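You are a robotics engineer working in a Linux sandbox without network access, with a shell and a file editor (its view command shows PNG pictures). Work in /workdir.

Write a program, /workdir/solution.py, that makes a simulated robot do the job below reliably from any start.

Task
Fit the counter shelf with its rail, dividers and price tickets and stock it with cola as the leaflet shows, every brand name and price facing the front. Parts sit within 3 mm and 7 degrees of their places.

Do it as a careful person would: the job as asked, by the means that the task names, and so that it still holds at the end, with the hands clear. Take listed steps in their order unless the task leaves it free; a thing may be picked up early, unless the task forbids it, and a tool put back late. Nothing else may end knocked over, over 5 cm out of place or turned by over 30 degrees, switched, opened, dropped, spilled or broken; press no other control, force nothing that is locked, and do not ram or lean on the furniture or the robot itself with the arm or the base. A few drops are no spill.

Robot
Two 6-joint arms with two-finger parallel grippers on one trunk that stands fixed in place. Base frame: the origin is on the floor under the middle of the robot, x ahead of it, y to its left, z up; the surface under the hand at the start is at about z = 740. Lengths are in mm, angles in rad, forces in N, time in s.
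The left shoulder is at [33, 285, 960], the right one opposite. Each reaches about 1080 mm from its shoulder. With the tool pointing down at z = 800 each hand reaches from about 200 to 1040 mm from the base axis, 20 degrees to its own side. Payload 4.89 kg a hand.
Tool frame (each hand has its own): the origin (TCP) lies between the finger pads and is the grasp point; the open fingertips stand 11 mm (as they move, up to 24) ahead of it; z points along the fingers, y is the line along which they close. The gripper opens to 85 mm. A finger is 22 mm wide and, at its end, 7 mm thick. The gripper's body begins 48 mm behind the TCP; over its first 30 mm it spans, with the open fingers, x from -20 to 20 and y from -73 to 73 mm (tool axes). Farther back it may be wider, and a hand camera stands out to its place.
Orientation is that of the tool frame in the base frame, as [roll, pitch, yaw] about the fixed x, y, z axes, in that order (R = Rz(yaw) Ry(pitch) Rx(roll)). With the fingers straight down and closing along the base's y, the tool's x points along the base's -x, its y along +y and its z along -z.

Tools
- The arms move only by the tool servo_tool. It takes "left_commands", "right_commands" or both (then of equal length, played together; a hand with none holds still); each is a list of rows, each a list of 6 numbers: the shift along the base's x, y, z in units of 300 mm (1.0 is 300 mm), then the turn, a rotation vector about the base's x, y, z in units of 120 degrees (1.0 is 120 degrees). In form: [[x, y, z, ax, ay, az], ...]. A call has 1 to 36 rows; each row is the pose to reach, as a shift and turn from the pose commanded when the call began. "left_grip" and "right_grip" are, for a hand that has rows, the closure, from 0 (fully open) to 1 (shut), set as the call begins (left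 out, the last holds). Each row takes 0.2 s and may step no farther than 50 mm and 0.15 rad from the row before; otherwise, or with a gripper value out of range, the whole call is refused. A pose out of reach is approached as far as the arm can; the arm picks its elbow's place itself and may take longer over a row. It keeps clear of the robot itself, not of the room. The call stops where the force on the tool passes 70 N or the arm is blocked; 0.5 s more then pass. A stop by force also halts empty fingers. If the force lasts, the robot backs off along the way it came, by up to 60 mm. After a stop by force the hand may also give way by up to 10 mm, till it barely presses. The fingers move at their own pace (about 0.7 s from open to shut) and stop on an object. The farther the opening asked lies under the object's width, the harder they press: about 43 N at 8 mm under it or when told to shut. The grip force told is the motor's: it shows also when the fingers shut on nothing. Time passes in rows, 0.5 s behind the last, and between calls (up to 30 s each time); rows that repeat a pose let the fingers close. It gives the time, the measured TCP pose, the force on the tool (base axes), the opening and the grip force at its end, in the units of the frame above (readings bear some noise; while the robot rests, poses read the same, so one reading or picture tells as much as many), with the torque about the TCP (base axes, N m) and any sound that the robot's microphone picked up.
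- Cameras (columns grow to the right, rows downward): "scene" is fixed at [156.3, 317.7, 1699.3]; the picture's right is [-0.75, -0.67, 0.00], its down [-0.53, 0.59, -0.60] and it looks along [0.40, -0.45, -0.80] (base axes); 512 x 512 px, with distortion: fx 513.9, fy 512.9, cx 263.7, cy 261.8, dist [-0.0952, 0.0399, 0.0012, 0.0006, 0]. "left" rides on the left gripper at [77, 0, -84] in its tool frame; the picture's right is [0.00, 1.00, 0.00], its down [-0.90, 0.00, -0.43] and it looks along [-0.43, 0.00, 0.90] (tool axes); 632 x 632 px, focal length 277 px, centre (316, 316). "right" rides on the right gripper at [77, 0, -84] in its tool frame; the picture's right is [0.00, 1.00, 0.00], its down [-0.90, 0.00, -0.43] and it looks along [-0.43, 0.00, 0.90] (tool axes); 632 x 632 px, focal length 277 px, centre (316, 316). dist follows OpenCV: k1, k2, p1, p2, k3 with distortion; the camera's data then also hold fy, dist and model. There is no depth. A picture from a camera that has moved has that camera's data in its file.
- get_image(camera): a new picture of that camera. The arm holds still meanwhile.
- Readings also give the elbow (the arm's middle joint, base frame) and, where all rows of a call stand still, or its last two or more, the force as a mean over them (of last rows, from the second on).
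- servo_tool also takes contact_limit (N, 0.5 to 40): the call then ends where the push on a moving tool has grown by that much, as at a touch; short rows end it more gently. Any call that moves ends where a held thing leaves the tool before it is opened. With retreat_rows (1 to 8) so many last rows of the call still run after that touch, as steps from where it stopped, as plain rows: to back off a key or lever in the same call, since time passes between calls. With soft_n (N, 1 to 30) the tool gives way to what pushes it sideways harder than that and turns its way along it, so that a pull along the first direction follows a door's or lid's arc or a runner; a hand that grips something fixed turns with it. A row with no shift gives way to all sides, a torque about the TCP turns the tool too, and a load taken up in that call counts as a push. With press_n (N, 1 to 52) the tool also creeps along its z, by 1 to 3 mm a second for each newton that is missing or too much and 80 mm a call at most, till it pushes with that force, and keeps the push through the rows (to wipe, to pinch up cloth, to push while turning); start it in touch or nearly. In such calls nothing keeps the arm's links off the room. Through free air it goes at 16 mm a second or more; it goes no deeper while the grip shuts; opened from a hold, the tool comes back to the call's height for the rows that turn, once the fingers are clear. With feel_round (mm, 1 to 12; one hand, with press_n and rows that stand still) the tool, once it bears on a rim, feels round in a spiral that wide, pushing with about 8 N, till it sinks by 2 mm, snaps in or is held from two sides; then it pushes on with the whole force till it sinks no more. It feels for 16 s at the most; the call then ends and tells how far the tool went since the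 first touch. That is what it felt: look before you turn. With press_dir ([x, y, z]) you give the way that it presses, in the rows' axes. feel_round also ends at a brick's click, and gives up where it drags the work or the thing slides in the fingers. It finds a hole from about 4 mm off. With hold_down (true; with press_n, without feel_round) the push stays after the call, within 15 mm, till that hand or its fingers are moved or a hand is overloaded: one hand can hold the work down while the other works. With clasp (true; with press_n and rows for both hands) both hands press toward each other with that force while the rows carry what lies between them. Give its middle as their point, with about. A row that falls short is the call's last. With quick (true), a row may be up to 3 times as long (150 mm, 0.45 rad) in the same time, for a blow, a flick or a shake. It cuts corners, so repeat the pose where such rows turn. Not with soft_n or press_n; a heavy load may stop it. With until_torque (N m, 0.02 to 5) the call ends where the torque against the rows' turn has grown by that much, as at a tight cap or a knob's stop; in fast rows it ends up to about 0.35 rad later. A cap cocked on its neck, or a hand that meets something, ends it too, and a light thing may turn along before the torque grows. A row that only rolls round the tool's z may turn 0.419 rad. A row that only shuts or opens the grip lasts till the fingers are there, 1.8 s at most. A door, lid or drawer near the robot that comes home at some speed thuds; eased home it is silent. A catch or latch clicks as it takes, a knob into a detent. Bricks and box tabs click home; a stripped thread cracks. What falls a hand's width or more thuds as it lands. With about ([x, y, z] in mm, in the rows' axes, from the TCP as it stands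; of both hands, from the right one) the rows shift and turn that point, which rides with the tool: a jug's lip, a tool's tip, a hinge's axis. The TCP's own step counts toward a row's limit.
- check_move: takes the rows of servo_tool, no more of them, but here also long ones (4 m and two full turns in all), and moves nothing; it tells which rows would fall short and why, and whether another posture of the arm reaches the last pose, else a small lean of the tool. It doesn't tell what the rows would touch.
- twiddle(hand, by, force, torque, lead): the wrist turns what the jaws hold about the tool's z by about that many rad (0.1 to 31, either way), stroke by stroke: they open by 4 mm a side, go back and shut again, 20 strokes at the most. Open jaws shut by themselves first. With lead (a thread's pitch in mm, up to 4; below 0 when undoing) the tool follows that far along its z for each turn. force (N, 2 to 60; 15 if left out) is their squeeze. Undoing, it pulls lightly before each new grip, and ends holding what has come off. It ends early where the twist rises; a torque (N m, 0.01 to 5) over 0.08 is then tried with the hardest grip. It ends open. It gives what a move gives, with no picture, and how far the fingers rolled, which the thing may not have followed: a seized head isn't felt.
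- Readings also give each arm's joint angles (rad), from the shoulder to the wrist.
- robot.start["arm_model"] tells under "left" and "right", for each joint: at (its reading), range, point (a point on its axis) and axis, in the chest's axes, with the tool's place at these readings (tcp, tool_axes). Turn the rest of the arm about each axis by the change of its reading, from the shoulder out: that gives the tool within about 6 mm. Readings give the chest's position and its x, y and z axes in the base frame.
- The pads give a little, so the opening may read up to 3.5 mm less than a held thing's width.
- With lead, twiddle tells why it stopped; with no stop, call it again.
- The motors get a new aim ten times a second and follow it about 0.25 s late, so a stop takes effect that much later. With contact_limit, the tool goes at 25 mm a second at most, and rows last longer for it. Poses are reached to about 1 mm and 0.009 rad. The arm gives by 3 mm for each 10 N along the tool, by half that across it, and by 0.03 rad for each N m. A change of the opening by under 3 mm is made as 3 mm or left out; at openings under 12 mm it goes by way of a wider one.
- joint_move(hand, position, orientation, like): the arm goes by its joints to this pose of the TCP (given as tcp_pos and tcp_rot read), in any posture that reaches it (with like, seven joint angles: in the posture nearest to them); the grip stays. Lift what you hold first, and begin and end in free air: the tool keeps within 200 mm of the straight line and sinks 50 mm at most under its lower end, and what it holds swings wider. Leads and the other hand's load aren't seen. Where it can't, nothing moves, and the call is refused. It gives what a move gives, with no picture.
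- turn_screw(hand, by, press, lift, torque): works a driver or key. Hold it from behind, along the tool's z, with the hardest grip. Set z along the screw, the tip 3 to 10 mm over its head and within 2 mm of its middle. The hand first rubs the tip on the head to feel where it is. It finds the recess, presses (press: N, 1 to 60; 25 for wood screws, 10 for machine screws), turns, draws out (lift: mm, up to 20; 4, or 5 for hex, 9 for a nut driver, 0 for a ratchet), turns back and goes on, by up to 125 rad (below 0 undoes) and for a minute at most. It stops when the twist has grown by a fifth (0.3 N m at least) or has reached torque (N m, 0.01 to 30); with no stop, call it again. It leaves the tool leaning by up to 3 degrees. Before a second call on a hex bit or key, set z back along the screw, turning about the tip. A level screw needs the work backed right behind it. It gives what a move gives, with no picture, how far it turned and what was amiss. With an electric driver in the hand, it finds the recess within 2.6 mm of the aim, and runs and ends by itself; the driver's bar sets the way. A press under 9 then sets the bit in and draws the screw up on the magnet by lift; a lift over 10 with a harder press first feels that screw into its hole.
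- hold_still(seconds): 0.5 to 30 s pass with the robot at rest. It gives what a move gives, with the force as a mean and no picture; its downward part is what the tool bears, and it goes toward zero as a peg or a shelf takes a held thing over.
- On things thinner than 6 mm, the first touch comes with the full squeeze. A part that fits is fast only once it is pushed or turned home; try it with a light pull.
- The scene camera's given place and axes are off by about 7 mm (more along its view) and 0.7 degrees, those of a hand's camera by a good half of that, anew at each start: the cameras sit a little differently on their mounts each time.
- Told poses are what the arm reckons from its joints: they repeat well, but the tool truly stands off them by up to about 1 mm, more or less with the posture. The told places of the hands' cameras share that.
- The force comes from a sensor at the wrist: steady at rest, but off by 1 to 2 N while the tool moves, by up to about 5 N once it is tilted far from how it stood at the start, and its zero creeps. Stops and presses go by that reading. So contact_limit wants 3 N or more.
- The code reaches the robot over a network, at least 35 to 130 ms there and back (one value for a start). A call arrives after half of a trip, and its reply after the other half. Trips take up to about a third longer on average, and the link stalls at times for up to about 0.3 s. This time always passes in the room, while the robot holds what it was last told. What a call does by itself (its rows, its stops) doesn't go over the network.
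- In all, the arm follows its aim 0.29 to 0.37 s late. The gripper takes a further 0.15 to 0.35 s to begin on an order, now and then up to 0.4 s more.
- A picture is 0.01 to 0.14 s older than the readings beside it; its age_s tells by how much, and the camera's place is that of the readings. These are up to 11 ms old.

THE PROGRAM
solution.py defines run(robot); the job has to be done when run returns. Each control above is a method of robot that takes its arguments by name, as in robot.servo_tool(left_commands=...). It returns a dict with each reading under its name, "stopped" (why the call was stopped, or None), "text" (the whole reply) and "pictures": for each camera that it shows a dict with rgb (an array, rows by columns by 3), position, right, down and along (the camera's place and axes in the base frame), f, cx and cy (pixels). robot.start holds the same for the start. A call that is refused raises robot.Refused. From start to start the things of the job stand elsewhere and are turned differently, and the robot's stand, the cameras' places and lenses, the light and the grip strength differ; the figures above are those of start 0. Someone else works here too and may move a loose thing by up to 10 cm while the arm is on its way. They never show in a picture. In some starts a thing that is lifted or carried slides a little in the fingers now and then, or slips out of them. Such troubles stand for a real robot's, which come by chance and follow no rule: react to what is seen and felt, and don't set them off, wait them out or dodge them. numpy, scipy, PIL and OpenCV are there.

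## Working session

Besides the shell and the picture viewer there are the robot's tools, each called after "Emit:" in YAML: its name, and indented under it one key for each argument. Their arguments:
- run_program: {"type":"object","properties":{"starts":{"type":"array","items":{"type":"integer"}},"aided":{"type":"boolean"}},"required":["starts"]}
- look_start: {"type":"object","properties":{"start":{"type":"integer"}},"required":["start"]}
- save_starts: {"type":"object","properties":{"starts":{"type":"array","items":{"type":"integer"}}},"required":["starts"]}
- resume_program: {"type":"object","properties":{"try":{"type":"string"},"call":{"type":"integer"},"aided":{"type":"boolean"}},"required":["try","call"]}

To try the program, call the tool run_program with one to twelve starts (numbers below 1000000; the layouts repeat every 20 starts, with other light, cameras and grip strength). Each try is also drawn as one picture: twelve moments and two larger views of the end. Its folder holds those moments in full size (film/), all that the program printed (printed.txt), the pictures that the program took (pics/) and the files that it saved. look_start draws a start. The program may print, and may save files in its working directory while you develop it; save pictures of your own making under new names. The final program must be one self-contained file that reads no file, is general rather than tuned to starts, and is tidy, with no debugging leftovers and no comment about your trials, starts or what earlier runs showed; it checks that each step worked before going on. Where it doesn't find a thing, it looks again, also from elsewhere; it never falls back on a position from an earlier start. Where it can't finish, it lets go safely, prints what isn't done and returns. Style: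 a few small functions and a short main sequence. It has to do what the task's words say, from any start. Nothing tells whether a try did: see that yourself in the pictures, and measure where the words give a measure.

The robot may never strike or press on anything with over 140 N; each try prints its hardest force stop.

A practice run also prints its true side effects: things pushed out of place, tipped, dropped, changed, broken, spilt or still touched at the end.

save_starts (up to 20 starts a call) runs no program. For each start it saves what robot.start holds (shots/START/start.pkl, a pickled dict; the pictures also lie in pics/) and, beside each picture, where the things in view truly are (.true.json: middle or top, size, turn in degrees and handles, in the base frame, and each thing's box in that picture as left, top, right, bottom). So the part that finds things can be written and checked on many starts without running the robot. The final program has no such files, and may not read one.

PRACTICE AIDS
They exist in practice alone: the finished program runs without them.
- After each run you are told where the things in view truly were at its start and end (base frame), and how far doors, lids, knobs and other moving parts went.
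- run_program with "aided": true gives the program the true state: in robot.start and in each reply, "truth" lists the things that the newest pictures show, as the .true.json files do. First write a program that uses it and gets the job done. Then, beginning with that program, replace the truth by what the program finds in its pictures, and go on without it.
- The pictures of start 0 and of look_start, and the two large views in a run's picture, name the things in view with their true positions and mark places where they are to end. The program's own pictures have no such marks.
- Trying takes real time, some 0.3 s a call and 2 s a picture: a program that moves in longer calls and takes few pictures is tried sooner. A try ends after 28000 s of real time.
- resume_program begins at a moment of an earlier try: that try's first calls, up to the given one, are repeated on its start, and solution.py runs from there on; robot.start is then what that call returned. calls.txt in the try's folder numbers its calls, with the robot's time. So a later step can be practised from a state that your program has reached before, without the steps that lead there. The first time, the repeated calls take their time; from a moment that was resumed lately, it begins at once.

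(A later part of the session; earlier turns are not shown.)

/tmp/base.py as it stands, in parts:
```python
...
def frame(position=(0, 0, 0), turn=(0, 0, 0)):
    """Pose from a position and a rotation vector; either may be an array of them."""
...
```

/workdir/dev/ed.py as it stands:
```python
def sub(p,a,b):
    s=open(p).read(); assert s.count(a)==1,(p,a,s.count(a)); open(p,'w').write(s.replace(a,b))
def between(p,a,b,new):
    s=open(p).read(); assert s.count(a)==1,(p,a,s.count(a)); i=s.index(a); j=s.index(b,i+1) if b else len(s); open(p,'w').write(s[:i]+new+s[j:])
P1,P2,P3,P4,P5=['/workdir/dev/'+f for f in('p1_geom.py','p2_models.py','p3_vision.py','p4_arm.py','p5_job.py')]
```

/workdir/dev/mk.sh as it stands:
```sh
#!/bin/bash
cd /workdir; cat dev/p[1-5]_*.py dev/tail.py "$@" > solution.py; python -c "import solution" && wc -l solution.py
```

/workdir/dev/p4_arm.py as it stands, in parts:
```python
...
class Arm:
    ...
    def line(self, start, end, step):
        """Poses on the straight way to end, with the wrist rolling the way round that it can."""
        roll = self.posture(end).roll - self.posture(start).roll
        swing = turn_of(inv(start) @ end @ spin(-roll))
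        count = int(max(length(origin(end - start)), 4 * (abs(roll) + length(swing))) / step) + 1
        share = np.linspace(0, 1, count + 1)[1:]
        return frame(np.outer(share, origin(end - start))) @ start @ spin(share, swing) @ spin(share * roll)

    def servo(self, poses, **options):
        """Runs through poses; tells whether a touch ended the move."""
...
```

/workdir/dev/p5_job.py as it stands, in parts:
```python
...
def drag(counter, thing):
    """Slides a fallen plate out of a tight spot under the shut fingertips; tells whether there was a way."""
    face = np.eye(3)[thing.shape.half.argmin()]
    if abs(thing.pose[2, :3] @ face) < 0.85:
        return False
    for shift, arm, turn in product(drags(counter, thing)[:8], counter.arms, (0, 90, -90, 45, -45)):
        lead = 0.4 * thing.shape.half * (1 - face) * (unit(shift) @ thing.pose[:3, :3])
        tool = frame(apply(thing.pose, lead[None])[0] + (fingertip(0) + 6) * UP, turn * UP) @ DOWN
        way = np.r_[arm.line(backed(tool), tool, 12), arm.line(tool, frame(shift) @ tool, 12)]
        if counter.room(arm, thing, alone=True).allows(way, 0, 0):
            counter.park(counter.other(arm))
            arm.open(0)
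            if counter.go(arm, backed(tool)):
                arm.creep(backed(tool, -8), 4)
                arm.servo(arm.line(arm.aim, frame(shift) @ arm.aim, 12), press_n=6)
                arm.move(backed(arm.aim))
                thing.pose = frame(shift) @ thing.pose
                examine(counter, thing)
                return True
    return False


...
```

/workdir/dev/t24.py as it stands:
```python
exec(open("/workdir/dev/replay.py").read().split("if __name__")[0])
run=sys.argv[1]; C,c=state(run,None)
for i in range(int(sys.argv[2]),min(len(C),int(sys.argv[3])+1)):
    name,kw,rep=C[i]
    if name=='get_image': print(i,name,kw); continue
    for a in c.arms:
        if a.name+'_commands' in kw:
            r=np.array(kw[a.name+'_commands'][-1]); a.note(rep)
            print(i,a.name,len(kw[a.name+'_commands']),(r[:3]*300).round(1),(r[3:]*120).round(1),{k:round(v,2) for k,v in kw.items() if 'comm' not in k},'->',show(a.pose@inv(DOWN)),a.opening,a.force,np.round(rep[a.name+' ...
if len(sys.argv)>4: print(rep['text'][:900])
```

View /workdir/runs/017_start6/film.png

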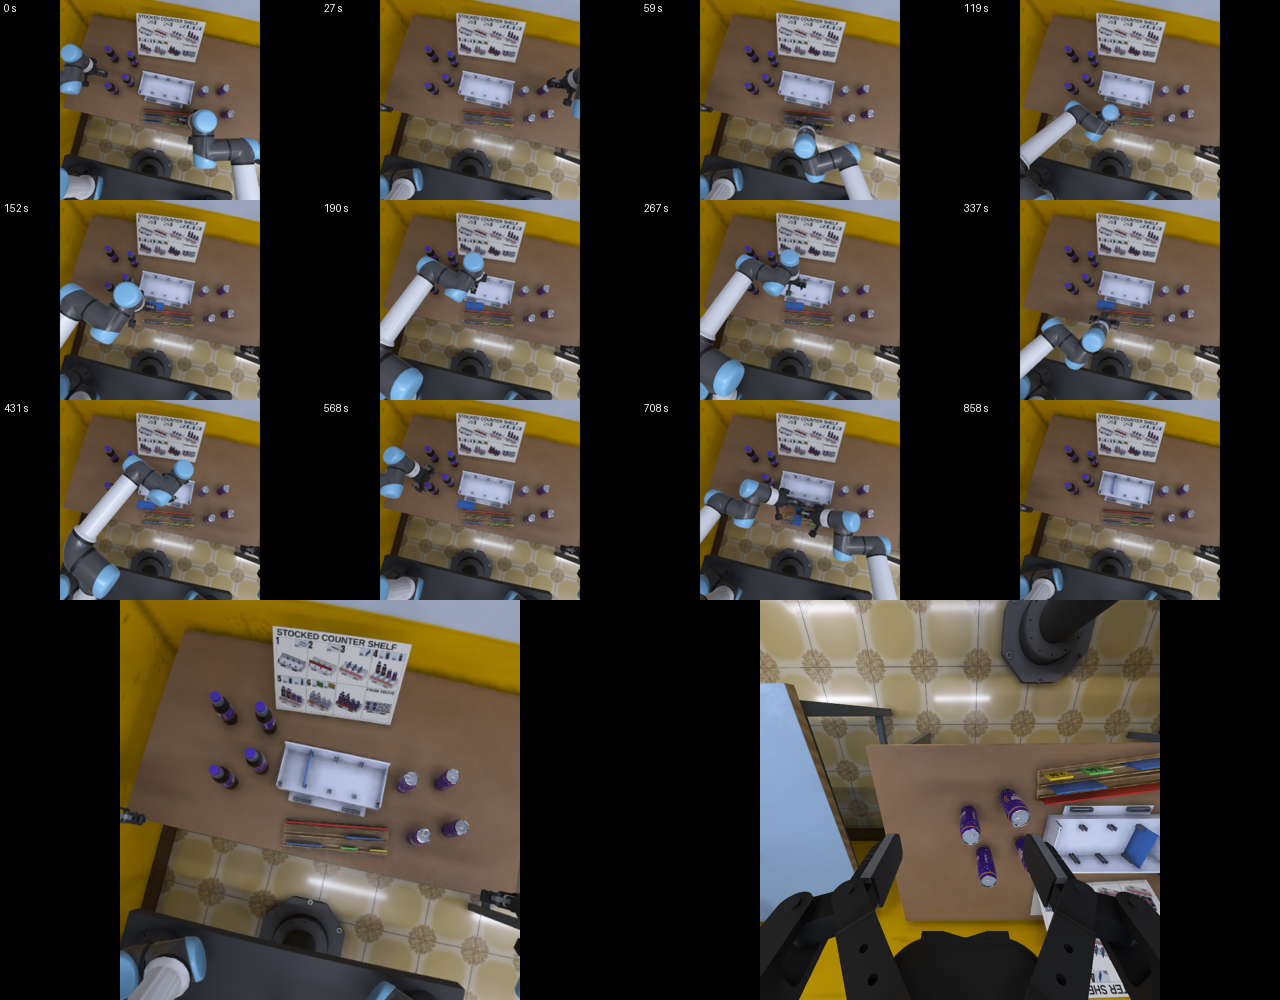

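```bash
cd /workdir/dev; python t24.py 017_start6 57 62 v | cut -c1-600;  python t24.py 017_start6 124 129 | cut -c1-260; python t24.py 017_start6 191 196 v| cut -c1-500; grep -n "measure divider\|line_up" ../runs/017_start6/log.txt | tail -5 | cut -c1-200; grep shelf ../runs/017_start6/log.txt | tail -3
```

```text
57 left 2 [-9.  10.9  6. ] [ -1.   -0.9 -12.3] {} -> [ 609.8   75.9 1020.3] r[ 0.2 -0.1  0.1] 0.0 [-0.2 -1.2 -0.9] [0.35 0.37 0.   1.44 1.81 1.57 0.35] 
58 left 6 [   0.     0.  -169.7] [0. 0. 0.] {} -> [608.8  76.1 850.8] r[0.3 0.  0.1] 0.0 [-0.5 -0.5  0.4] [0.35 0.54 0.   1.66 2.2  1.58 0.36] 
59 left 20 [  0.    0.  -57.8] [-0.  0.  0.] {'contact_limit': 4} -> [609.5  75.7 792.4] r[0.3 0.  0.2] 0.0 [-0.2 -0.6  0.7] [0.35 0.63 0.   1.7  2.33 1.58 0.36] 
60 left 7 [  0.    0.  -20.2] [-0.  0.  0.] {'contact_limit': 4} -> [609.3  75.7 775.7] r[0.3 0.  0.2] 0.0 [-0.5 -0.2  0.9] [0.35 0.66 0.   1.7  2.36 1.57 0.36] stopped in row 7 (left hand): the force on the tool changed 
61 left 15 [ -8.8 169.8   0. ] [-0. -0.  0.] {'press_n': 6} -> [601.2 244.5 764.1] r[-0.1 -0.1  0.2] 0.0 [-0.7 -5.2  7.1] [0.08 0.55 0.   1.96 2.51 1.57 0.08] 
62 right 3 [0. 0. 0.] [-0.  0. -0.] {'right_grip': 0.0} -> [ 469.6 -449.9 1129.6] r[-0.1  0.  -0.1] 85.1 [-0.1  0.1  0.5] [-0.4  -0.25  0.    1.82  1.57  1.57 -0.4 ] 
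clock: 299.4
left_tcp_pos: [601.2, 244.6, 764.1]
left_tcp_rot: [-3.141, 0.002, -3.138]
left_contact_force: [-0.4, -5.2, 7.0]
left_mean force: [-0.4, -4.98, 6.92]
left_torque: [0.11, 0.01, 0.04]
left_grip_width: 0.0
left_grasp_force: 29.4
left_joint angles: [0.075, 0.548, 0.0, 1.963, 2.513, 1.571, 0.079]
left_elbow: [280.1, 395.9, 1323.0]
right_tcp_pos: [469.6, -449.9, 1129.6]
right_tcp_rot: [-3.14, 0.0, 3.14]
right_contact_force: [-0.1, 0.1, 0.5]
right_mean force: [0.19, 0.31, 0.43]
right_torque: [-0.02, 0.0, -0.01]
right_grip_width: 85.1
right_grasp_force: 0.0
right_joint angles: [-0.405, -0.246, 0.0, 1.819, 1.573, 1.573, -0.401]
right_elbow: [-32.1, -373.2, 1372.1]
right joints allow a turn about the tool's z of: [3.316, -2.618]
chest position: [-0.2, -0.2, 960.0]
chest axes: [[1.0, 0.0, 0.0001], [0.0, 1.0, 0.0001], [-0.0001, -0.0001, 1.0]]
124 left 7 [   0.     0.  -184.5] [-0. -0.  0.] {} -> [606.1 155.4 835.6] r[ -0.1   0.1 -88.2] 70.4 [-0.1 -0.1  0.1]  
125 get_image {'camera': 'left'}
126 left 1 [ -0.3   0.3 -25. ] [ 0. -0. -0.] {} -> [605.9 155.4 809.9] r[  0.   -0.  -88.2] 70.4 [-0.4 -0.5 -0.3]  
127 left 16 [  0.   0. -45.] [-0.  0.  0.] {'contact_limit': 6} -> [605.6 155.3 764.9] r[  0.   -0.  -88.2] 70.4 [-0.4 -0.5  0.5]  
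128 left 3 [0. 0. 0.] [-0. -0.  0.] {'left_grip': 0.41} -> [603.8 155.1 767.1] r[ -0.3   0.  -88.5] 51.1 [-0.5  0.  -0.2]  stopped in row 2 (left hand): the held thing left the tool; 
129 right 3 [0. 0. 0.] [-0.  0.  0.] {'right_grip': 0.0} -> [ 469.9 -450.4 1129.8] r[ 0.1 -0.2 -0.3] 85.1 [0.2 0.5 0.5]  
191 left 6 [   0.     0.  -171.7] [ 0. -0.  0.] {} -> [609.1 138.6 848.2] r[-0.1 -0.2  0.4] 0.0 [-0.6  0.   0. ] [0.26 0.48 0.   1.77 2.26 1.57 0.26] 
192 left 20 [  0.    0.  -57.8] [-0. -0.  0.] {'contact_limit': 4} -> [609.6 138.7 790.2] r[-0.1 -0.2  0.4] 0.0 [-0.2 -0.9  0.6] [0.26 0.58 0.   1.81 2.39 1.57 0.26] 
193 left 7 [  0.    0.  -20.2] [ 0.  0. -0.] {'contact_limit': 4} -> [609.3 138.4 773. ] r[-0.1 -0.2  0.4] 0.0 [-0.2 -0.5  0.5] [0.26 0.61 0.   1.81 2.42 1.57 0.26] stopped in row 7 (left hand): the force on the tool changed 
194 left 10 [  0.2 110.    0. ] [-0. -0.  0.] {'press_n': 6} -> [609.8 248.  768.2] r[-0.2 -0.3  0.4] 0.0 [-0.6 -3.4  6.3] [0.07 0.55 0.   1.94 2.5  1.57 0.07] 
195 left 3 [ 0.  0. 70.] [0. 0. 0.] {} -> [609.4 248.8 835.3] r[-0.2 -0.2 -0.1] 0.0 [-0.5 -1.1 -0.3] [0.07 0.42 0.   1.91 2.34 1.57 0.06] 
196 left 3 [0. 0. 0.] [0. 0. 0.] {'left_grip': 0.0} -> [609.4 248.6 835.7] r[-0.2 -0.2 -0.1] 85.1 [-0.3 -1.1 -0.3] [0.07 0.42 0.   1.91 2.34 1.57 0.06] 
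clock: 609.6
left_tcp_pos: [609.4, 248.6, 835.7]
left_tcp_rot: [-3.138, 0.004, 3.14]
left_contact_force: [-0.3, -1.1, -0.3]
left_mean force: [-0.45, -1.05, -0.28]
left_torque: [0.18, -0.03, 0.0]
left_grip_width: 85.1
left_grasp_force: 0.0
left_joint angles: [0.066, 0.422, 0.0, 1.908, 2.335, 1.569, 0.065]
left_elbow: [234.1, 400.9, 1347.8]
right_tcp_pos: [470.0, -450.1, 1130.0]
right_tcp_rot: [3.14, 0.002, 3.134]
right_contact_force: [0.4, 0.6, 0.2]
right_mean force: [0.5, 0.67, 0.16]
right_torque: [-0.09, 0.05, -0.02]
right_grip_width: 85.1
right_grasp_force: 0.1
right_joint angles: [-0.407, -0.246, 0.0, 1.817, 1.573, 1.569, -0.4]
right_elbow: [-31.9, -372.9, 1371.9]
left joints allow a turn about the tool's z of: [2.967, -2.967]
chest position: [-0.1, -0.1, 960.0]
chest axes: [[1.0, 0.0, 0.0], [0.0, 1.0, 0.0], [0.0, 0.0, 1.0]]
83:[256 734s 745s]   line_up [-0.8  0.1  0.1] [-0.2  0.2  0.7] -> [ 0.2 -0.1  0.2] [-0.1 -0.3 -0.5] 3
85:[271 756s 779s]   measure divider 0.62 [749.9  86.1 800. ] r[0.  0.  0.4] [0.66, 0.66, 0.62, 0.62]  2 ERR [0.9 0.1 0. ] yaw 0.4 tilt 0.0/180
97:[317 840s 873s]   measure divider 0.61 [500.2  40.1 778. ] r[-0. -0. 98.] [0.6, 0.61, 0.61, 0.61]  14 ERR [0.2 0.1 0. ] yaw -0.0 tilt 0.0/0
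98:[317 840s 874s]   measure divider 0.49 [ 562.  -144.8  778. ] r[ 0. -0. 98.] [0.47, 0.46, 0.49, 0.48]  14 ERR [-0.   0.2  0. ] yaw -0.0 tilt 0.0/0
101:[317 840s 876s]   measure divider 0.61 [749.   85.5 800. ] r[0.  0.  0.3] [0.74, 0.74, 0.61, 0.61]  14 ERR [ 0.  -0.5  0. ] yaw 0.3 tilt 0.0/180
[252 729s 738s]   shelf [727.4  -0.3 740. ] r[ 0.  0. -0.] 0.67 ERR [ 0.4 -0.3  0. ] yaw -0.0 tilt 0.0/0
[271 756s 779s]   shelf [727.6   0.  740. ] r[ 0.  0. -0.] 0.69 ERR [0.6 0.  0. ] yaw -0.0 tilt 0.0/0
```

```bash
cd /workdir/dev; cat > /tmp/e.py <<'EOF'
import sys; sys.path.insert(0,'/workdir/dev')
from ed import *
sub(P5,'''                arm.servo(arm.line(arm.aim, frame(shift) @ arm.aim, 12), press_n=6)
''','''                with suppress(Blocked):
                    arm.servo(np.r_[[arm.aim] * 4, arm.line(arm.aim, frame(shift) @ arm.aim, 13)], press_n=6)
''')
sub(P5,"lead = 0.4 * thing.shape.half","lead = 0.2 * thing.shape.half")
EOF
python /tmp/e.py; ./mk.sh
```

```text
1468 solution.py
```

Emit:
run_program:
  starts: [20,21,22,23,24,25,26,27,28,29,30,31]
  aided: true

```text
start 20: the program ran to its end; ended at 996 s after 528 calls; force stops 0; side effects: none; picture: runs/018_start20/film.png
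truly, at the start (base frame, mm): front rail middle [469.0, -161.0, 770.0], turned -91.0 degrees; shelf divider middle [435.0, -68.0, 778.0], turned -91.0 degrees; shelf divider middle [432.0, -252.0, 778.0], turned -91.0 degrees; shelf divider middle [399.0, -59.0, 778.0], turned -91.0 degrees; yellow price ticket middle [395.0, -299.0, 773.0], turned -91.0 degrees; green price ticket middle [396.0, -204.0, 773.0], turned -91.0 degrees; small cola bottle middle [830.0, 90.0, 838.0], turned -47.0 degrees; small cola bottle middle [653.0, 291.0, 838.0], turned -5.0 degrees; small cola bottle middle [662.0, 147.0, 838.0], turned 72.0 degrees; small cola bottle middle [555.0, 102.0, 838.0], turned 8.0 degrees; slim cola can middle [596.0, -453.0, 807.0], turned 164.0 degrees; slim cola can middle [677.0, -598.0, 807.0], turned -122.0 degrees; slim cola can middle [742.0, -407.0, 807.0], turned 18.0 degrees; slim cola can middle [447.0, -584.0, 807.0], turned -39.0 degrees; counter shelf middle [627.0, -150.0, 790.0], turned -90.0 degrees; slotted block middle [433.0, -160.0, 750.0], turned -91.0 degrees
truly, at the end (base frame, mm): front rail middle [582.0, -149.0, 792.0], turned -90.0 degrees; shelf divider middle [649.0, -64.0, 800.0], turned 0.0 degrees; shelf divider middle [648.0, -149.0, 800.0], turned 0.0 degrees; shelf divider middle [649.0, -236.0, 800.0], turned -180.0 degrees; yellow price ticket middle [548.0, -64.0, 771.0], turned -90.0 degrees; green price ticket middle [548.0, -236.0, 771.0], turned -90.0 degrees; small cola bottle middle [617.0, -106.0, 868.0], turned -91.0 degrees; small cola bottle middle [617.0, -22.0, 868.0], turned -94.0 degrees; small cola bottle middle [678.0, -21.0, 868.0], turned -86.0 degrees; small cola bottle middle [678.0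, -107.0, 868.0], turned -87.0 degrees; slim cola can middle [677.0, -277.0, 837.0], turned -87.0 degrees; slim cola can middle [618.0, -191.0, 837.0], turned -87.0 degrees; slim cola can middle [679.0, -193.0, 837.0], turned -87.0 degrees; slim cola can middle [617.0, -278.0, 837.0], turned -87.0 degrees
Looking again: the rail does not go down.
The shelf is fitted and stocked.

start 21: the program ran to its end; ended at 1357 s after 695 calls; force stops 0; side effects: none; picture: runs/018_start21/film.png
truly, at the start (base frame, mm): front rail middle [376.0, 28.0, 770.0], turned -92.0 degrees; shelf divider middle [344.0, 122.0, 778.0], turned -92.0 degrees; shelf divider middle [337.0, -62.0, 778.0], turned -92.0 degrees; shelf divider middle [308.0, 131.0, 778.0], turned -92.0 degrees; yellow price ticket middle [299.0, -109.0, 773.0], turned -92.0 degrees; green price ticket middle [302.0, -14.0, 773.0], turned -92.0 degrees; small cola bottle middle [682.0, 313.0, 838.0], turned 76.0 degrees; small cola bottle middle [694.0, 151.0, 838.0], turned 142.0 degrees; small cola bottle middle [602.0, 386.0, 838.0], turned 4.0 degrees; small cola bottle middle [519.0, 263.0, 838.0], turned -75.0 degrees; slim cola can middle [614.0, -279.0, 807.0], turned 41.0 degrees; slim cola can middle [639.0, -394.0, 807.0], turned 44.0 degrees; slim cola can middle [340.0, -280.0, 807.0], turned 17.0 degrees; slim cola can middle [485.0, -419.0, 807.0], turned -102.0 degrees; counter shelf middle [527.0, 0.0, 790.0], turned -90.0 degrees; leaflet middle [885.0, -5.0, 873.0], turned -86.0 degrees
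truly, at the end (base frame, mm): front rail middle [482.0, 1.0, 792.0], turned -90.0 degrees; shelf divider middle [548.0, 86.0, 800.0], turned 0.0 degrees; shelf divider middle [549.0, 0.0, 800.0], turned -180.0 degrees; shelf divider middle [548.0, -86.0, 800.0], turned -180.0 degrees; yellow price ticket middle [300.0, -109.0, 773.0], turned -92.0 degrees; green price ticket middle [303.0, -14.0, 773.0], turned -92.0 degrees; small cola bottle middle [682.0, 313.0, 838.0], turned 76.0 degrees; small cola bottle middle [578.0, 42.0, 868.0], turned -90.0 degrees; small cola bottle middle [602.0, 386.0, 838.0], turned 4.0 degrees; small cola bottle middle [579.0, 129.0, 868.0], turned -88.0 degrees; slim cola can middle [575.0, -43.0, 837.0], turned -91.0 degrees; slim cola can middle [575.0, -129.0, 837.0], turned -90.0 degrees; slim cola can middle [518.0, -44.0, 837.0], turned -91.0 degrees; slim cola can middle [398.0, -300.0, 807.0], turned -118.0 degrees
Looking again: the can is not where it was put.
Looking again: the right arm did not get there (out of reach).
Looking again: the right arm did not get there (out of reach).
Looking again: the right arm did not get there (out of reach).
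Looking again: the right arm did not get there (out of reach).
Looking again: the right arm did not get there (out of reach).
Looking again: the right arm did not get there (out of reach).
Looking again: the right arm did not get there (out of reach).
Looking again: the right arm did not get there (out of reach).
Looking again: the right arm did not get there (out of reach).
Not done: can at (-9.5, -129), bottle at (-9.5, 43), bottle at (-9.5, 129), yellow ticket at (-79.5, 86), green ticket at (-79.5, -86)

start 22: the program ran to its end; ended at 975 s after 480 calls; force stops 0; side effects: none; picture: runs/018_start22/film.png
truly, at the start (base frame, mm): front rail middle [542.0, -44.0, 770.0], turned -84.0 degrees; shelf divider middle [497.0, 44.0, 778.0], turned -84.0 degrees; shelf divider middle [516.0, -139.0, 778.0], turned -84.0 degrees; shelf divider middle [460.0, 48.0, 778.0], turned -84.0 degrees; yellow price ticket middle [485.0, -191.0, 773.0], turned -84.0 degrees; green price ticket middle [475.0, -96.0, 773.0], turned -84.0 degrees; small cola bottle middle [765.0, 340.0, 838.0], turned 100.0 degrees; small cola bottle middle [873.0, 123.0, 838.0], turned 47.0 degrees; small cola bottle middle [639.0, 268.0, 838.0], turned 93.0 degrees; small cola bottle middle [546.0, 184.0, 838.0], turned -178.0 degrees; slim cola can middle [872.0, -286.0, 807.0], turned 47.0 degrees; slim cola can middle [508.0, -427.0, 807.0], turned 111.0 degrees; slim cola can middle [636.0, -495.0, 807.0], turned 162.0 degrees; slim cola can middle [660.0, -361.0, 807.0], turned -70.0 degrees; counter shelf middle [677.0, -100.0, 790.0], turned -90.0 degrees; slotted block middle [506.0, -48.0, 750.0], turned -84.0 degrees
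truly, at the end (base frame, mm): front rail middle [632.0, -99.0, 792.0], turned -90.0 degrees; shelf divider middle [698.0, -14.0, 800.0], turned 0.0 degrees; shelf divider middle [698.0, -100.0, 800.0], turned 0.0 degrees; shelf divider middle [698.0, -186.0, 800.0], turned -180.0 degrees; yellow price ticket middle [598.0, -14.0, 771.0], turned -90.0 degrees; green price ticket middle [598.0, -186.0, 771.0], turned -90.0 degrees; small cola bottle middle [668.0, 28.0, 868.0], turned -90.0 degrees; small cola bottle middle [729.0, -56.0, 868.0], turned -90.0 degrees; small cola bottle middle [667.0, -56.0, 868.0], turned -87.0 degrees; small cola bottle middle [729.0, 30.0, 868.0], turned -88.0 degrees; slim cola can middle [728.0, -144.0, 837.0], turned -90.0 degrees; slim cola can middle [668.0, -142.0, 837.0], turned -89.0 degrees; slim cola can middle [668.0, -229.0, 837.0], turned -89.0 degrees; slim cola can middle [728.0, -230.0, 837.0], turned -90.0 degrees
The shelf is fitted and stocked.

start 23: the program ran to its end; ended at 2326 s after 1074 calls; force stops 0; side effects: none; picture: runs/018_start23/film.png
truly, at the start (base frame, mm): front rail middle [539.0, -160.0, 770.0], turned -86.0 degrees; shelf divider middle [497.0, -70.0, 778.0], turned -86.0 degrees; shelf divider middle [510.0, -254.0, 778.0], turned -86.0 degrees; shelf divider middle [460.0, -65.0, 778.0], turned -86.0 degrees; yellow price ticket middle [477.0, -304.0, 773.0], turned -86.0 degrees; green price ticket middle [470.0, -210.0, 773.0], turned -86.0 degrees; small cola bottle middle [874.0, 142.0, 838.0], turned 135.0 degrees; small cola bottle middle [832.0, 240.0, 838.0], turned -39.0 degrees; small cola bottle middle [846.0, 364.0, 838.0], turned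 -3.0 degrees; small cola bottle middle [565.0, 388.0, 838.0], turned 89.0 degrees; slim cola can middle [523.0, -402.0, 807.0], turned 136.0 degrees; slim cola can middle [777.0, -476.0, 807.0], turned 162.0 degrees; slim cola can middle [842.0, -252.0, 807.0], turned -122.0 degrees; slim cola can middle [730.0, -291.0, 807.0], turned -109.0 degrees; slotted block middle [503.0, -162.0, 750.0], turned -86.0 degrees; counter shelf middle [677.0, -50.0, 790.0], turned -90.0 degrees
truly, at the end (base frame, mm): front rail middle [633.0, -49.0, 792.0], turned -90.0 degrees; shelf divider middle [698.0, 36.0, 800.0], turned -180.0 degrees; shelf divider middle [698.0, -136.0, 800.0], turned -180.0 degrees; shelf divider middle [698.0, -50.0, 800.0], turned 0.0 degrees; yellow price ticket middle [598.0, 36.0, 771.0], turned -90.0 degrees; green price ticket middle [598.0, -136.0, 771.0], turned -90.0 degrees; small cola bottle middle [729.0, -6.0, 868.0], turned -87.0 degrees; small cola bottle middle [729.0, 80.0, 868.0], turned -88.0 degrees; small cola bottle middle [668.0, 79.0, 868.0], turned -90.0 degrees; small cola bottle middle [669.0, -8.0, 868.0], turned -92.0 degrees; slim cola can middle [667.0, -92.0, 837.0], turned -90.0 degrees; slim cola can middle [667.0, -179.0, 837.0], turned -91.0 degrees; slim cola can middle [800.0, -418.0, 807.0], turned -2.0 degrees; slim cola can middle [728.0, -180.0, 837.0], turned -91.0 degrees
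Looking again: the right arm did not get there (out of reach).
Looking again: a divider has moved.
Looking again: no yellow ticket is where it can be gripped.
Looking again: no yellow ticket is where it can be gripped.
Looking again: no yellow ticket is where it can be gripped.
Looking again: no yellow ticket is where it can be gripped.
Not done: can at (50.5, -43)

start 24: the program ran to its end; ended at 1067 s after 587 calls; force stops 0; side effects: none; picture: runs/018_start24/film.png
truly, at the start (base frame, mm): front rail middle [574.0, 62.0, 770.0], turned -89.0 degrees; shelf divider middle [537.0, 153.0, 778.0], turned -89.0 degrees; shelf divider middle [540.0, -31.0, 778.0], turned -89.0 degrees; shelf divider middle [501.0, 161.0, 778.0], turned -89.0 degrees; yellow price ticket middle [505.0, -79.0, 773.0], turned -89.0 degrees; green price ticket middle [503.0, 16.0, 773.0], turned -89.0 degrees; small cola bottle middle [881.0, 338.0, 838.0], turned 179.0 degrees; small cola bottle middle [631.0, 313.0, 838.0], turned 155.0 degrees; small cola bottle middle [762.0, 299.0, 838.0], turned 29.0 degrees; small cola bottle middle [620.0, 432.0, 838.0], turned -2.0 degrees; slim cola can middle [886.0, 27.0, 807.0], turned -121.0 degrees; slim cola can middle [525.0, -210.0, 807.0], turned -51.0 degrees; slim cola can middle [783.0, -306.0, 807.0], turned -172.0 degrees; slim cola can middle [907.0, -299.0, 807.0], turned 88.0 degrees; slotted block middle [538.0, 61.0, 750.0], turned -89.0 degrees; counter shelf middle [727.0, 50.0, 790.0], turned -90.0 degrees
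truly, at the end (base frame, mm): front rail middle [682.0, 51.0, 792.0], turned -90.0 degrees; shelf divider middle [748.0, 136.0, 800.0], turned 0.0 degrees; shelf divider middle [748.0, 50.0, 800.0], turned 0.0 degrees; shelf divider middle [749.0, -36.0, 800.0], turned -180.0 degrees; yellow price ticket middle [648.0, 136.0, 771.0], turned -90.0 degrees; green price ticket middle [648.0, -36.0, 771.0], turned -90.0 degrees; small cola bottle middle [777.0, 179.0, 868.0], turned -88.0 degrees; small cola bottle middle [717.0, 94.0, 868.0], turned -88.0 degrees; small cola bottle middle [777.0, 93.0, 868.0], turned -88.0 degrees; small cola bottle middle [717.0, 180.0, 868.0], turned -89.0 degrees; slim cola can middle [778.0, 8.0, 837.0], turned -90.0 degrees; slim cola can middle [715.0, 7.0, 837.0], turned -90.0 degrees; slim cola can middle [775.0, -79.0, 837.0], turned -91.0 degrees; slim cola can middle [717.0, -80.0, 837.0], turned -90.0 degrees
Looking again: the divider does not go down.
Looking again: the can is not where it was put.
The shelf is fitted and stocked.

start 25: the program ran to its end; ended at 1908 s after 955 calls; force stops 0; side effects: cs can is still touched; picture: runs/018_start25/film.png
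truly, at the start (base frame, mm): front rail middle [398.0, 6.0, 770.0], turned -88.0 degrees; shelf divider middle [358.0, 97.0, 778.0], turned -88.0 degrees; shelf divider middle [366.0, -87.0, 778.0], turned -88.0 degrees; shelf divider middle [322.0, 103.0, 778.0], turned -88.0 degrees; yellow price ticket middle [332.0, -136.0, 773.0], turned -88.0 degrees; green price ticket middle [328.0, -42.0, 773.0], turned -88.0 degrees; small cola bottle middle [716.0, -71.0, 838.0], turned 115.0 degrees; small cola bottle middle [516.0, 279.0, 838.0], turned 109.0 degrees; small cola bottle middle [710.0, 42.0, 838.0], turned -44.0 degrees; small cola bottle middle [411.0, 344.0, 838.0], turned 43.0 degrees; slim cola can middle [681.0, -521.0, 807.0], turned 87.0 degrees; slim cola can middle [597.0, -314.0, 807.0], turned 88.0 degrees; slim cola can middle [330.0, -248.0, 807.0], turned -129.0 degrees; slim cola can middle [476.0, -426.0, 807.0], turned -25.0 degrees; counter shelf middle [527.0, -50.0, 790.0], turned -90.0 degrees; leaflet middle [879.0, -83.0, 873.0], turned -88.0 degrees
truly, at the end (base frame, mm): front rail middle [482.0, -49.0, 792.0], turned -90.0 degrees; shelf divider middle [548.0, 36.0, 800.0], turned 0.0 degrees; shelf divider middle [548.0, -50.0, 800.0], turned -180.0 degrees; shelf divider middle [548.0, -136.0, 800.0], turned -180.0 degrees; yellow price ticket middle [332.0, -136.0, 773.0], turned -88.0 degrees; green price ticket middle [328.0, -42.0, 773.0], turned -88.0 degrees; small cola bottle middle [716.0, -71.0, 838.0], turned 115.0 degrees; small cola bottle middle [516.0, 279.0, 838.0], turned 109.0 degrees; small cola bottle middle [710.0, 42.0, 838.0], turned -44.0 degrees; small cola bottle middle [411.0, 344.0, 838.0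], turned 43.0 degrees; slim cola can middle [681.0, -521.0, 807.0], turned 87.0 degrees; slim cola can middle [577.0, -94.0, 837.0], turned -92.0 degrees; slim cola can middle [362.0, -274.0, 810.0], turned -129.0 degrees; slim cola can middle [476.0, -426.0, 807.0], turned -25.0 degrees; slotted block middle [362.0, 5.0, 750.0], turned -88.0 degrees; counter shelf middle [527.0, -50.0, 790.0], turned -90.0 degrees
Looking again: the right arm did not get there (out of reach).
Looking again: the can does not show in the hand.
Looking again: the can does not show in the hand.
Looking again: the can does not show in the hand.
Looking again: the can does not show in the hand.
Looking again: the can does not show in the hand.
Looking again: the can does not show in the hand.
Looking again: the can does not show in the hand.
Looking again: the can does not show in the hand.
Looking again: the can does not show in the hand.
Looking again: the can does not show in the hand.
Looking again: the can does not show in the hand.
Looking again: the can does not show in the hand.
Looking again: the can does not show in the hand.
Looking again: the can does not show in the hand.
Looking again: the right arm did not get there (out of reach).
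Looking again: the can does not show in the hand.
Looking again: the can does not show in the hand.
Looking again: the right arm did not get there (out of reach).
Looking again: the can does not show in the hand.
Looking again: the can does not show in the hand.
Looking again: the can does not show in the hand.
Looking again: the can does not show in the hand.
Looking again: the can does not show in the hand.
Looking again: the can does not show in the hand.
Looking again: the can does not show in the hand.
Looking again: the can does not show in the hand.
Not done: can at (50.5, -129), bottle at (50.5, 43), bottle at (50.5, 129), can at (-9.5, -43), can at (-9.5, -129), bottle at (-9.5, 43), bottle at (-9.5, 129), yellow ticket at (-79.5, 86), green ticket at (-79.5, -86)

start 26: the program ran to its end; ended at 1319 s after 658 calls; force stops 0; side effects: none; picture: runs/018_start26/film.png
truly, at the start (base frame, mm): front rail middle [588.0, -49.0, 770.0], turned -83.0 degrees; shelf divider middle [540.0, 38.0, 778.0], turned -83.0 degrees; shelf divider middle [564.0, -145.0, 778.0], turned -83.0 degrees; shelf divider middle [503.0, 41.0, 778.0], turned -83.0 degrees; yellow price ticket middle [534.0, -197.0, 773.0], turned -83.0 degrees; green price ticket middle [522.0, -103.0, 773.0], turned -83.0 degrees; small cola bottle middle [885.0, 408.0, 838.0], turned -138.0 degrees; small cola bottle middle [729.0, 251.0, 838.0], turned -155.0 degrees; small cola bottle middle [880.0, 260.0, 838.0], turned 119.0 degrees; small cola bottle middle [655.0, 344.0, 838.0], turned 129.0 degrees; slim cola can middle [771.0, -246.0, 807.0], turned -6.0 degrees; slim cola can middle [602.0, -314.0, 807.0], turned -112.0 degrees; slim cola can middle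 [809.0, -373.0, 807.0], turned 103.0 degrees; slim cola can middle [655.0, -426.0, 807.0], turned 75.0 degrees; slotted block middle [552.0, -53.0, 750.0], turned -83.0 degrees; counter shelf middle [727.0, 0.0, 790.0], turned -90.0 degrees
truly, at the end (base frame, mm): front rail middle [682.0, 1.0, 792.0], turned -90.0 degrees; shelf divider middle [748.0, 86.0, 800.0], turned 0.0 degrees; shelf divider middle [748.0, 0.0, 800.0], turned 180.0 degrees; shelf divider middle [748.0, -86.0, 800.0], turned -180.0 degrees; yellow price ticket middle [648.0, 86.0, 771.0], turned -90.0 degrees; green price ticket middle [602.0, -366.0, 765.0], turned -120.0 degrees; small cola bottle middle [718.0, 129.0, 868.0], turned -87.0 degrees; small cola bottle middle [778.0, 42.0, 868.0], turned -89.0 degrees; small cola bottle middle [777.0, 128.0, 868.0], turned -88.0 degrees; small cola bottle middle [717.0, 43.0, 868.0], turned -90.0 degrees; slim cola can middle [777.0, -44.0, 837.0], turned -91.0 degrees; slim cola can middle [717.0, -43.0, 837.0], turned -91.0 degrees; slim cola can middle [777.0, -130.0, 837.0], turned -89.0 degrees; slim cola can middle [715.0, -129.0, 837.0], turned -90.0 degrees
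Looking again: the left arm did not get there (out of reach).
Looking again: the left arm did not get there (out of reach).
Looking again: the left arm did not get there (out of reach).
Looking again: the left arm did not get there (out of reach).
Looking again: the left arm did not get there (out of reach).
Looking again: the left arm did not get there (out of reach).
Looking again: the left arm did not get there (out of reach).
Looking again: the left arm did not get there (out of reach).
Looking again: the left arm did not get there (out of reach).
Not done: bottle at (50.5, 43), bottle at (50.5, 129), green ticket at (-79.5, -86)

start 27: the program ran to its end; ended at 926 s after 476 calls; force stops 0; side effects: none; picture: runs/018_start27/film.png
truly, at the start (base frame, mm): front rail middle [428.0, -45.0, 770.0], turned -85.0 degrees; shelf divider middle [385.0, 44.0, 778.0], turned -85.0 degrees; shelf divider middle [400.0, -140.0, 778.0], turned -85.0 degrees; shelf divider middle [348.0, 49.0, 778.0], turned -85.0 degrees; yellow price ticket middle [368.0, -191.0, 773.0], turned -85.0 degrees; green price ticket middle [360.0, -96.0, 773.0], turned -85.0 degrees; small cola bottle middle [592.0, 184.0, 838.0], turned -164.0 degrees; small cola bottle middle [710.0, 292.0, 838.0], turned 73.0 degrees; small cola bottle middle [416.0, 186.0, 838.0], turned 164.0 degrees; small cola bottle middle [407.0, 286.0, 838.0], turned -106.0 degrees; slim cola can middle [558.0, -333.0, 807.0], turned 82.0 degrees; slim cola can middle [577.0, -539.0, 807.0], turned 97.0 degrees; slim cola can middle [475.0, -429.0, 807.0], turned 112.0 degrees; slim cola can middle [422.0, -314.0, 807.0], turned 138.0 degrees; counter shelf middle [577.0,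 -50.0, 790.0], turned -90.0 degrees; leaflet middle [912.0, -61.0, 873.0], turned -94.0 degrees
truly, at the end (base frame, mm): front rail middle [532.0, -49.0, 792.0], turned 90.0 degrees; shelf divider middle [598.0, 36.0, 800.0], turned 0.0 degrees; shelf divider middle [598.0, -50.0, 800.0], turned 180.0 degrees; shelf divider middle [597.0, -136.0, 800.0], turned 180.0 degrees; yellow price ticket middle [498.0, 36.0, 771.0], turned -90.0 degrees; green price ticket middle [498.0, -136.0, 771.0], turned -90.0 degrees; small cola bottle middle [627.0, -8.0, 868.0], turned -92.0 degrees; small cola bottle middle [627.0, 77.0, 868.0], turned -93.0 degrees; small cola bottle middle [567.0, -8.0, 868.0], turned -91.0 degrees; small cola bottle middle [568.0, 77.0, 868.0], turned -93.0 degrees; slim cola can middle [627.0, -94.0, 837.0], turned -89.0 degrees; slim cola can middle [567.0, -179.0, 837.0], turned -89.0 degrees; slim cola can middle [568.0, -93.0, 837.0], turned -88.0 degrees; slim cola can middle [626.0, -179.0, 837.0], turned -90.0 degrees
The shelf is fitted and stocked.

start 28: the program ran to its end; ended at 1225 s after 618 calls; force stops 0; side effects: none; picture: runs/018_start28/film.png
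truly, at the start (base frame, mm): front rail middle [536.0, 50.0, 770.0], turned -90.0 degrees; shelf divider middle [500.0, 142.0, 778.0], turned -90.0 degrees; shelf divider middle [500.0, -42.0, 778.0], turned -90.0 degrees; shelf divider middle [464.0, 150.0, 778.0], turned -90.0 degrees; yellow price ticket middle [464.0, -90.0, 773.0], turned -90.0 degrees; green price ticket middle [464.0, 5.0, 773.0], turned -90.0 degrees; small cola bottle middle [519.0, 317.0, 838.0], turned -140.0 degrees; small cola bottle middle [653.0, 364.0, 838.0], turned -37.0 degrees; small cola bottle middle [828.0, -43.0, 838.0], turned -145.0 degrees; small cola bottle middle [593.0, 516.0, 838.0], turned 129.0 degrees; slim cola can middle [588.0, -225.0, 807.0], turned -79.0 degrees; slim cola can middle [715.0, -342.0, 807.0], turned 87.0 degrees; slim cola can middle [808.0, -181.0, 807.0], turned -8.0 degrees; slim cola can middle [479.0, -309.0, 807.0], turned 74.0 degrees; slotted block middle [500.0, 50.0, 750.0], turned -90.0 degrees; counter shelf middle [677.0, 50.0, 790.0], turned -90.0 degrees
truly, at the end (base frame, mm): front rail middle [632.0, 51.0, 792.0], turned -90.0 degrees; shelf divider middle [698.0, 136.0, 800.0], turned 0.0 degrees; shelf divider middle [697.0, 50.0, 800.0], turned -180.0 degrees; shelf divider middle [697.0, -36.0, 800.0], turned -180.0 degrees; yellow price ticket middle [598.0, 136.0, 771.0], turned -90.0 degrees; green price ticket middle [598.0, -36.0, 771.0], turned -90.0 degrees; small cola bottle middle [667.0, 92.0, 868.0], turned -91.0 degrees; small cola bottle middle [726.0, 92.0, 868.0], turned -87.0 degrees; small cola bottle middle [728.0, 179.0, 868.0], turned -91.0 degrees; small cola bottle middle [667.0, 178.0,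 868.0], turned -88.0 degrees; slim cola can middle [726.0, -79.0, 837.0], turned -90.0 degrees; slim cola can middle [668.0, 7.0, 837.0], turned -91.0 degrees; slim cola can middle [727.0, 6.0, 837.0], turned -92.0 degrees; slim cola can middle [668.0, -80.0, 837.0], turned -91.0 degrees
Looking again: the can is not where it was put.
Looking again: the can is not where it was put.
The shelf is fitted and stocked.

start 29: the program ran to its end; ended at 1072 s after 564 calls; force stops 0; side effects: none; picture: runs/018_start29/film.png
truly, at the start (base frame, mm): front rail middle [469.0, -103.0, 770.0], turned -91.0 degrees; shelf divider middle [434.0, -10.0, 778.0], turned -91.0 degrees; shelf divider middle [432.0, -194.0, 778.0], turned -91.0 degrees; shelf divider middle [398.0, -2.0, 778.0], turned -91.0 degrees; yellow price ticket middle [395.0, -242.0, 773.0], turned -91.0 degrees; green price ticket middle [396.0, -147.0, 773.0], turned -91.0 degrees; small cola bottle middle [800.0, 129.0, 838.0], turned 71.0 degrees; small cola bottle middle [421.0, 134.0, 838.0], turned 21.0 degrees; small cola bottle middle [501.0, 254.0, 838.0], turned 93.0 degrees; small cola bottle middle [770.0, 44.0, 838.0], turned 89.0 degrees; slim cola can middle [675.0, -340.0, 807.0], turned -171.0 degrees; slim cola can middle [861.0, -337.0, 807.0], turned 108.0 degrees; slim cola can middle [772.0, -277.0, 807.0], turned -21.0 degrees; slim cola can middle [672.0, -520.0, 807.0], turned -69.0 degrees; slotted block middle [433.0, -102.0, 750.0], turned -91.0 degrees; counter shelf middle [627.0, -100.0, 790.0], turned -90.0 degrees
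truly, at the end (base frame, mm): front rail middle [582.0, -99.0, 792.0], turned -90.0 degrees; shelf divider middle [648.0, -14.0, 800.0], turned 180.0 degrees; shelf divider middle [648.0, -100.0, 800.0], turned -180.0 degrees; shelf divider middle [648.0, -186.0, 800.0], turned 180.0 degrees; yellow price ticket middle [547.0, -14.0, 771.0], turned -90.0 degrees; green price ticket middle [547.0, -186.0, 771.0], turned -90.0 degrees; small cola bottle middle [677.0, 29.0, 868.0], turned -90.0 degrees; small cola bottle middle [616.0, -57.0, 868.0], turned -90.0 degrees; small cola bottle middle [617.0, 28.0, 868.0], turned -92.0 degrees; small cola bottle middle [677.0, -58.0, 868.0], turned -91.0 degrees; slim cola can middle [677.0, -229.0, 837.0], turned -88.0 degrees; slim cola can middle [618.0, -141.0, 837.0], turned -89.0 degrees; slim cola can middle [677.0, -143.0, 837.0], turned -91.0 degrees; slim cola can middle [617.0, -229.0, 837.0], turned -90.0 degrees
Looking again: the right arm did not get there (out of reach).
Looking again: the right arm did not get there (out of reach).
Looking again: the divider does not show in the hand.
Looking again: the right arm did not get there (out of reach).
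The shelf is fitted and stocked.

start 30: the program ran to its end; ended at 926 s after 524 calls; force stops 0; side effects: none; picture: runs/018_start30/film.png
truly, at the start (base frame, mm): front rail middle [514.0, -15.0, 770.0], turned -91.0 degrees; shelf divider middle [479.0, 78.0, 778.0], turned -91.0 degrees; shelf divider middle [476.0, -106.0, 778.0], turned -91.0 degrees; shelf divider middle [444.0, 86.0, 778.0], turned -91.0 degrees; yellow price ticket middle [440.0, -154.0, 773.0], turned -91.0 degrees; green price ticket middle [441.0, -59.0, 773.0], turned -91.0 degrees; small cola bottle middle [838.0, 195.0, 838.0], turned -36.0 degrees; small cola bottle middle [892.0, 325.0, 838.0], turned 173.0 degrees; small cola bottle middle [441.0, 255.0, 838.0], turned 15.0 degrees; small cola bottle middle [566.0, 340.0, 838.0], turned 67.0 degrees; slim cola can middle [719.0, -490.0, 807.0], turned 129.0 degrees; slim cola can middle [575.0, -318.0, 807.0], turned 174.0 degrees; slim cola can middle [488.0, -317.0, 807.0], turned -138.0 degrees; slim cola can middle [722.0, -261.0, 807.0], turned 160.0 degrees; counter shelf middle [677.0, 0.0, 790.0], turned -90.0 degrees; slotted block middle [478.0, -14.0, 750.0], turned -91.0 degrees
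truly, at the end (base frame, mm): front rail middle [632.0, 0.0, 792.0], turned -90.0 degrees; shelf divider middle [698.0, 86.0, 800.0], turned 0.0 degrees; shelf divider middle [698.0, 0.0, 800.0], turned -180.0 degrees; shelf divider middle [697.0, -86.0, 800.0], turned -180.0 degrees; yellow price ticket middle [598.0, 86.0, 771.0], turned -90.0 degrees; green price ticket middle [478.0, -341.0, 765.0], turned -90.0 degrees; small cola bottle middle [727.0, 43.0, 868.0], turned -89.0 degrees; small cola bottle middle [726.0, 129.0, 868.0], turned -90.0 degrees; small cola bottle middle [667.0, 43.0, 868.0], turned -88.0 degrees; small cola bottle middle [668.0, 131.0, 868.0], turned -88.0 degrees; slim cola can middle [667.0, -129.0, 837.0], turned -90.0 degrees; slim cola can middle [726.0, -129.0, 837.0], turned -89.0 degrees; slim cola can middle [666.0, -42.0, 837.0], turned -89.0 degrees; slim cola can middle [725.0, -43.0, 837.0], turned -91.0 degrees
Looking again: the right arm did not get there (out of reach).
Looking again: the left arm did not get there (out of reach).
Looking again: the left arm did not get there (out of reach).
Looking again: the left arm did not get there (out of reach).
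Looking again: the left arm did not get there (out of reach).
Looking again: the left arm did not get there (out of reach).
Looking again: the left arm did not get there (out of reach).
Looking again: the left arm did not get there (out of reach).
Looking again: the left arm did not get there (out of reach).
Looking again: the left arm did not get there (out of reach).
Looking again: the left arm did not get there (out of reach).
Looking again: the left arm did not get there (out of reach).
Looking again: the left arm did not get there (out of reach).
Looking again: the left arm did not get there (out of reach).
Looking again: the left arm did not get there (out of reach).
Looking again: the left arm did not get there (out of reach).
Looking again: the left arm did not get there (out of reach).
Looking again: the left arm did not get there (out of reach).
Looking again: the left arm did not get there (out of reach).
Looking again: the left arm did not get there (out of reach).
Looking again: the left arm did not get there (out of reach).
Looking again: the left arm did not get there (out of reach).
Looking again: the left arm did not get there (out of reach).
Looking again: the left arm did not get there (out of reach).
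Looking again: the left arm did not get there (out of reach).
Looking again: the left arm did not get there (out of reach).
Looking again: the left arm did not get there (out of reach).
Looking again: the left arm did not get there (out of reach).
Looking again: the left arm did not get there (out of reach).
Looking again: the left arm did not get there (out of reach).
Looking again: the left arm did not get there (out of reach).
Looking again: the left arm did not get there (out of reach).
Looking again: the left arm did not get there (out of reach).
Looking again: the left arm did not get there (out of reach).
Looking again: the left arm did not get there (out of reach).
Not done: green ticket at (-79.5, -86)

start 31: the program ran to its end; ended at 1077 s after 589 calls; force stops 0; side effects: none; picture: runs/018_start31/film.png
truly, at the start (base frame, mm): front rail middle [546.0, -51.0, 770.0], turned -91.0 degrees; shelf divider middle [512.0, 41.0, 778.0], turned -91.0 degrees; shelf divider middle [508.0, -143.0, 778.0], turned -91.0 degrees; shelf divider middle [476.0, 50.0, 778.0], turned -91.0 degrees; yellow price ticket middle [472.0, -190.0, 773.0], turned -91.0 degrees; green price ticket middle [473.0, -95.0, 773.0], turned -91.0 degrees; small cola bottle middle [662.0, 260.0, 838.0], turned -57.0 degrees; small cola bottle middle [860.0, 446.0, 838.0], turned 124.0 degrees; small cola bottle middle [842.0, 76.0, 838.0], turned -92.0 degrees; small cola bottle middle [806.0, 256.0, 838.0], turned -109.0 degrees; slim cola can middle [537.0, -336.0, 807.0], turned -70.0 degrees; slim cola can middle [783.0, -424.0, 807.0], turned 135.0 degrees; slim cola can middle [709.0, -344.0, 807.0], turned 89.0 degrees; slim cola can middle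 [786.0, -239.0, 807.0], turned 21.0 degrees; slotted block middle [510.0, -51.0, 750.0], turned -91.0 degrees; counter shelf middle [677.0, 0.0, 790.0], turned -90.0 degrees
truly, at the end (base frame, mm): front rail middle [632.0, 0.0, 792.0], turned -90.0 degrees; shelf divider middle [698.0, 86.0, 800.0], turned 180.0 degrees; shelf divider middle [698.0, -86.0, 800.0], turned 180.0 degrees; shelf divider middle [698.0, 0.0, 800.0], turned 0.0 degrees; yellow price ticket middle [598.0, 86.0, 771.0], turned -90.0 degrees; green price ticket middle [601.0, -395.0, 765.0], turned -90.0 degrees; small cola bottle middle [726.0, 129.0, 868.0], turned -89.0 degrees; small cola bottle middle [666.0, 129.0, 868.0], turned -88.0 degrees; small cola bottle middle [727.0, 43.0, 868.0], turned -91.0 degrees; small cola bottle middle [667.0, 42.0, 868.0], turned -91.0 degrees; slim cola can middle [668.0, -42.0, 837.0], turned -90.0 degrees; slim cola can middle [667.0, -129.0, 837.0], turned -89.0 degrees; slim cola can middle [727.0, -128.0, 837.0], turned -90.0 degrees; slim cola can middle [727.0, -42.0, 837.0], turned -90.0 degrees
Looking again: the bottle is not where it was put.
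Looking again: the right arm did not get there (out of reach).
Looking again: the left arm did not get there (out of reach).
Looking again: the left arm did not get there (out of reach).
Looking again: the left arm did not get there (out of reach).
Looking again: the left arm did not get there (out of reach).
Looking again: the left arm did not get there (out of reach).
Looking again: the left arm did not get there (out of reach).
Looking again: the left arm did not get there (out of reach).
Looking again: the left arm did not get there (out of reach).
Looking again: the left arm did not get there (out of reach).
Looking again: the left arm did not get there (out of reach).
Looking again: the left arm did not get there (out of reach).
Looking again: the left arm did not get there (out of reach).
Looking again: the left arm did not get there (out of reach).
Looking again: the left arm did not get there (out of reach).
Looking again: the left arm did not get there (out of reach).
Looking again: the left arm did not get there (out of reach).
Looking again: the left arm did not get there (out of reach).
Looking again: the left arm did not get there (out of reach).
Looking again: the left arm did not get there (out of reach).
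Looking again: the left arm did not get there (out of reach).
Looking again: the left arm did not get there (out of reach).
Looking again: the left arm did not get there (out of reach).
Looking again: the left arm did not get there (out of reach).
Looking again: the left arm did not get there (out of reach).
Looking again: the left arm did not get there (out of reach).
Looking again: the left arm did not get there (out of reach).
Looking again: the left arm did not get there (out of reach).
Looking again: the left arm did not get there (out of reach).
Looking again: the left arm did not get there (out of reach).
Looking again: the left arm did not get there (out of reach).
Looking again: the left arm did not get there (out of reach).
Looking again: the left arm did not get there (out of reach).
Looking again: the left arm did not get there (out of reach).
Not done: green ticket at (-79.5, -86)
```

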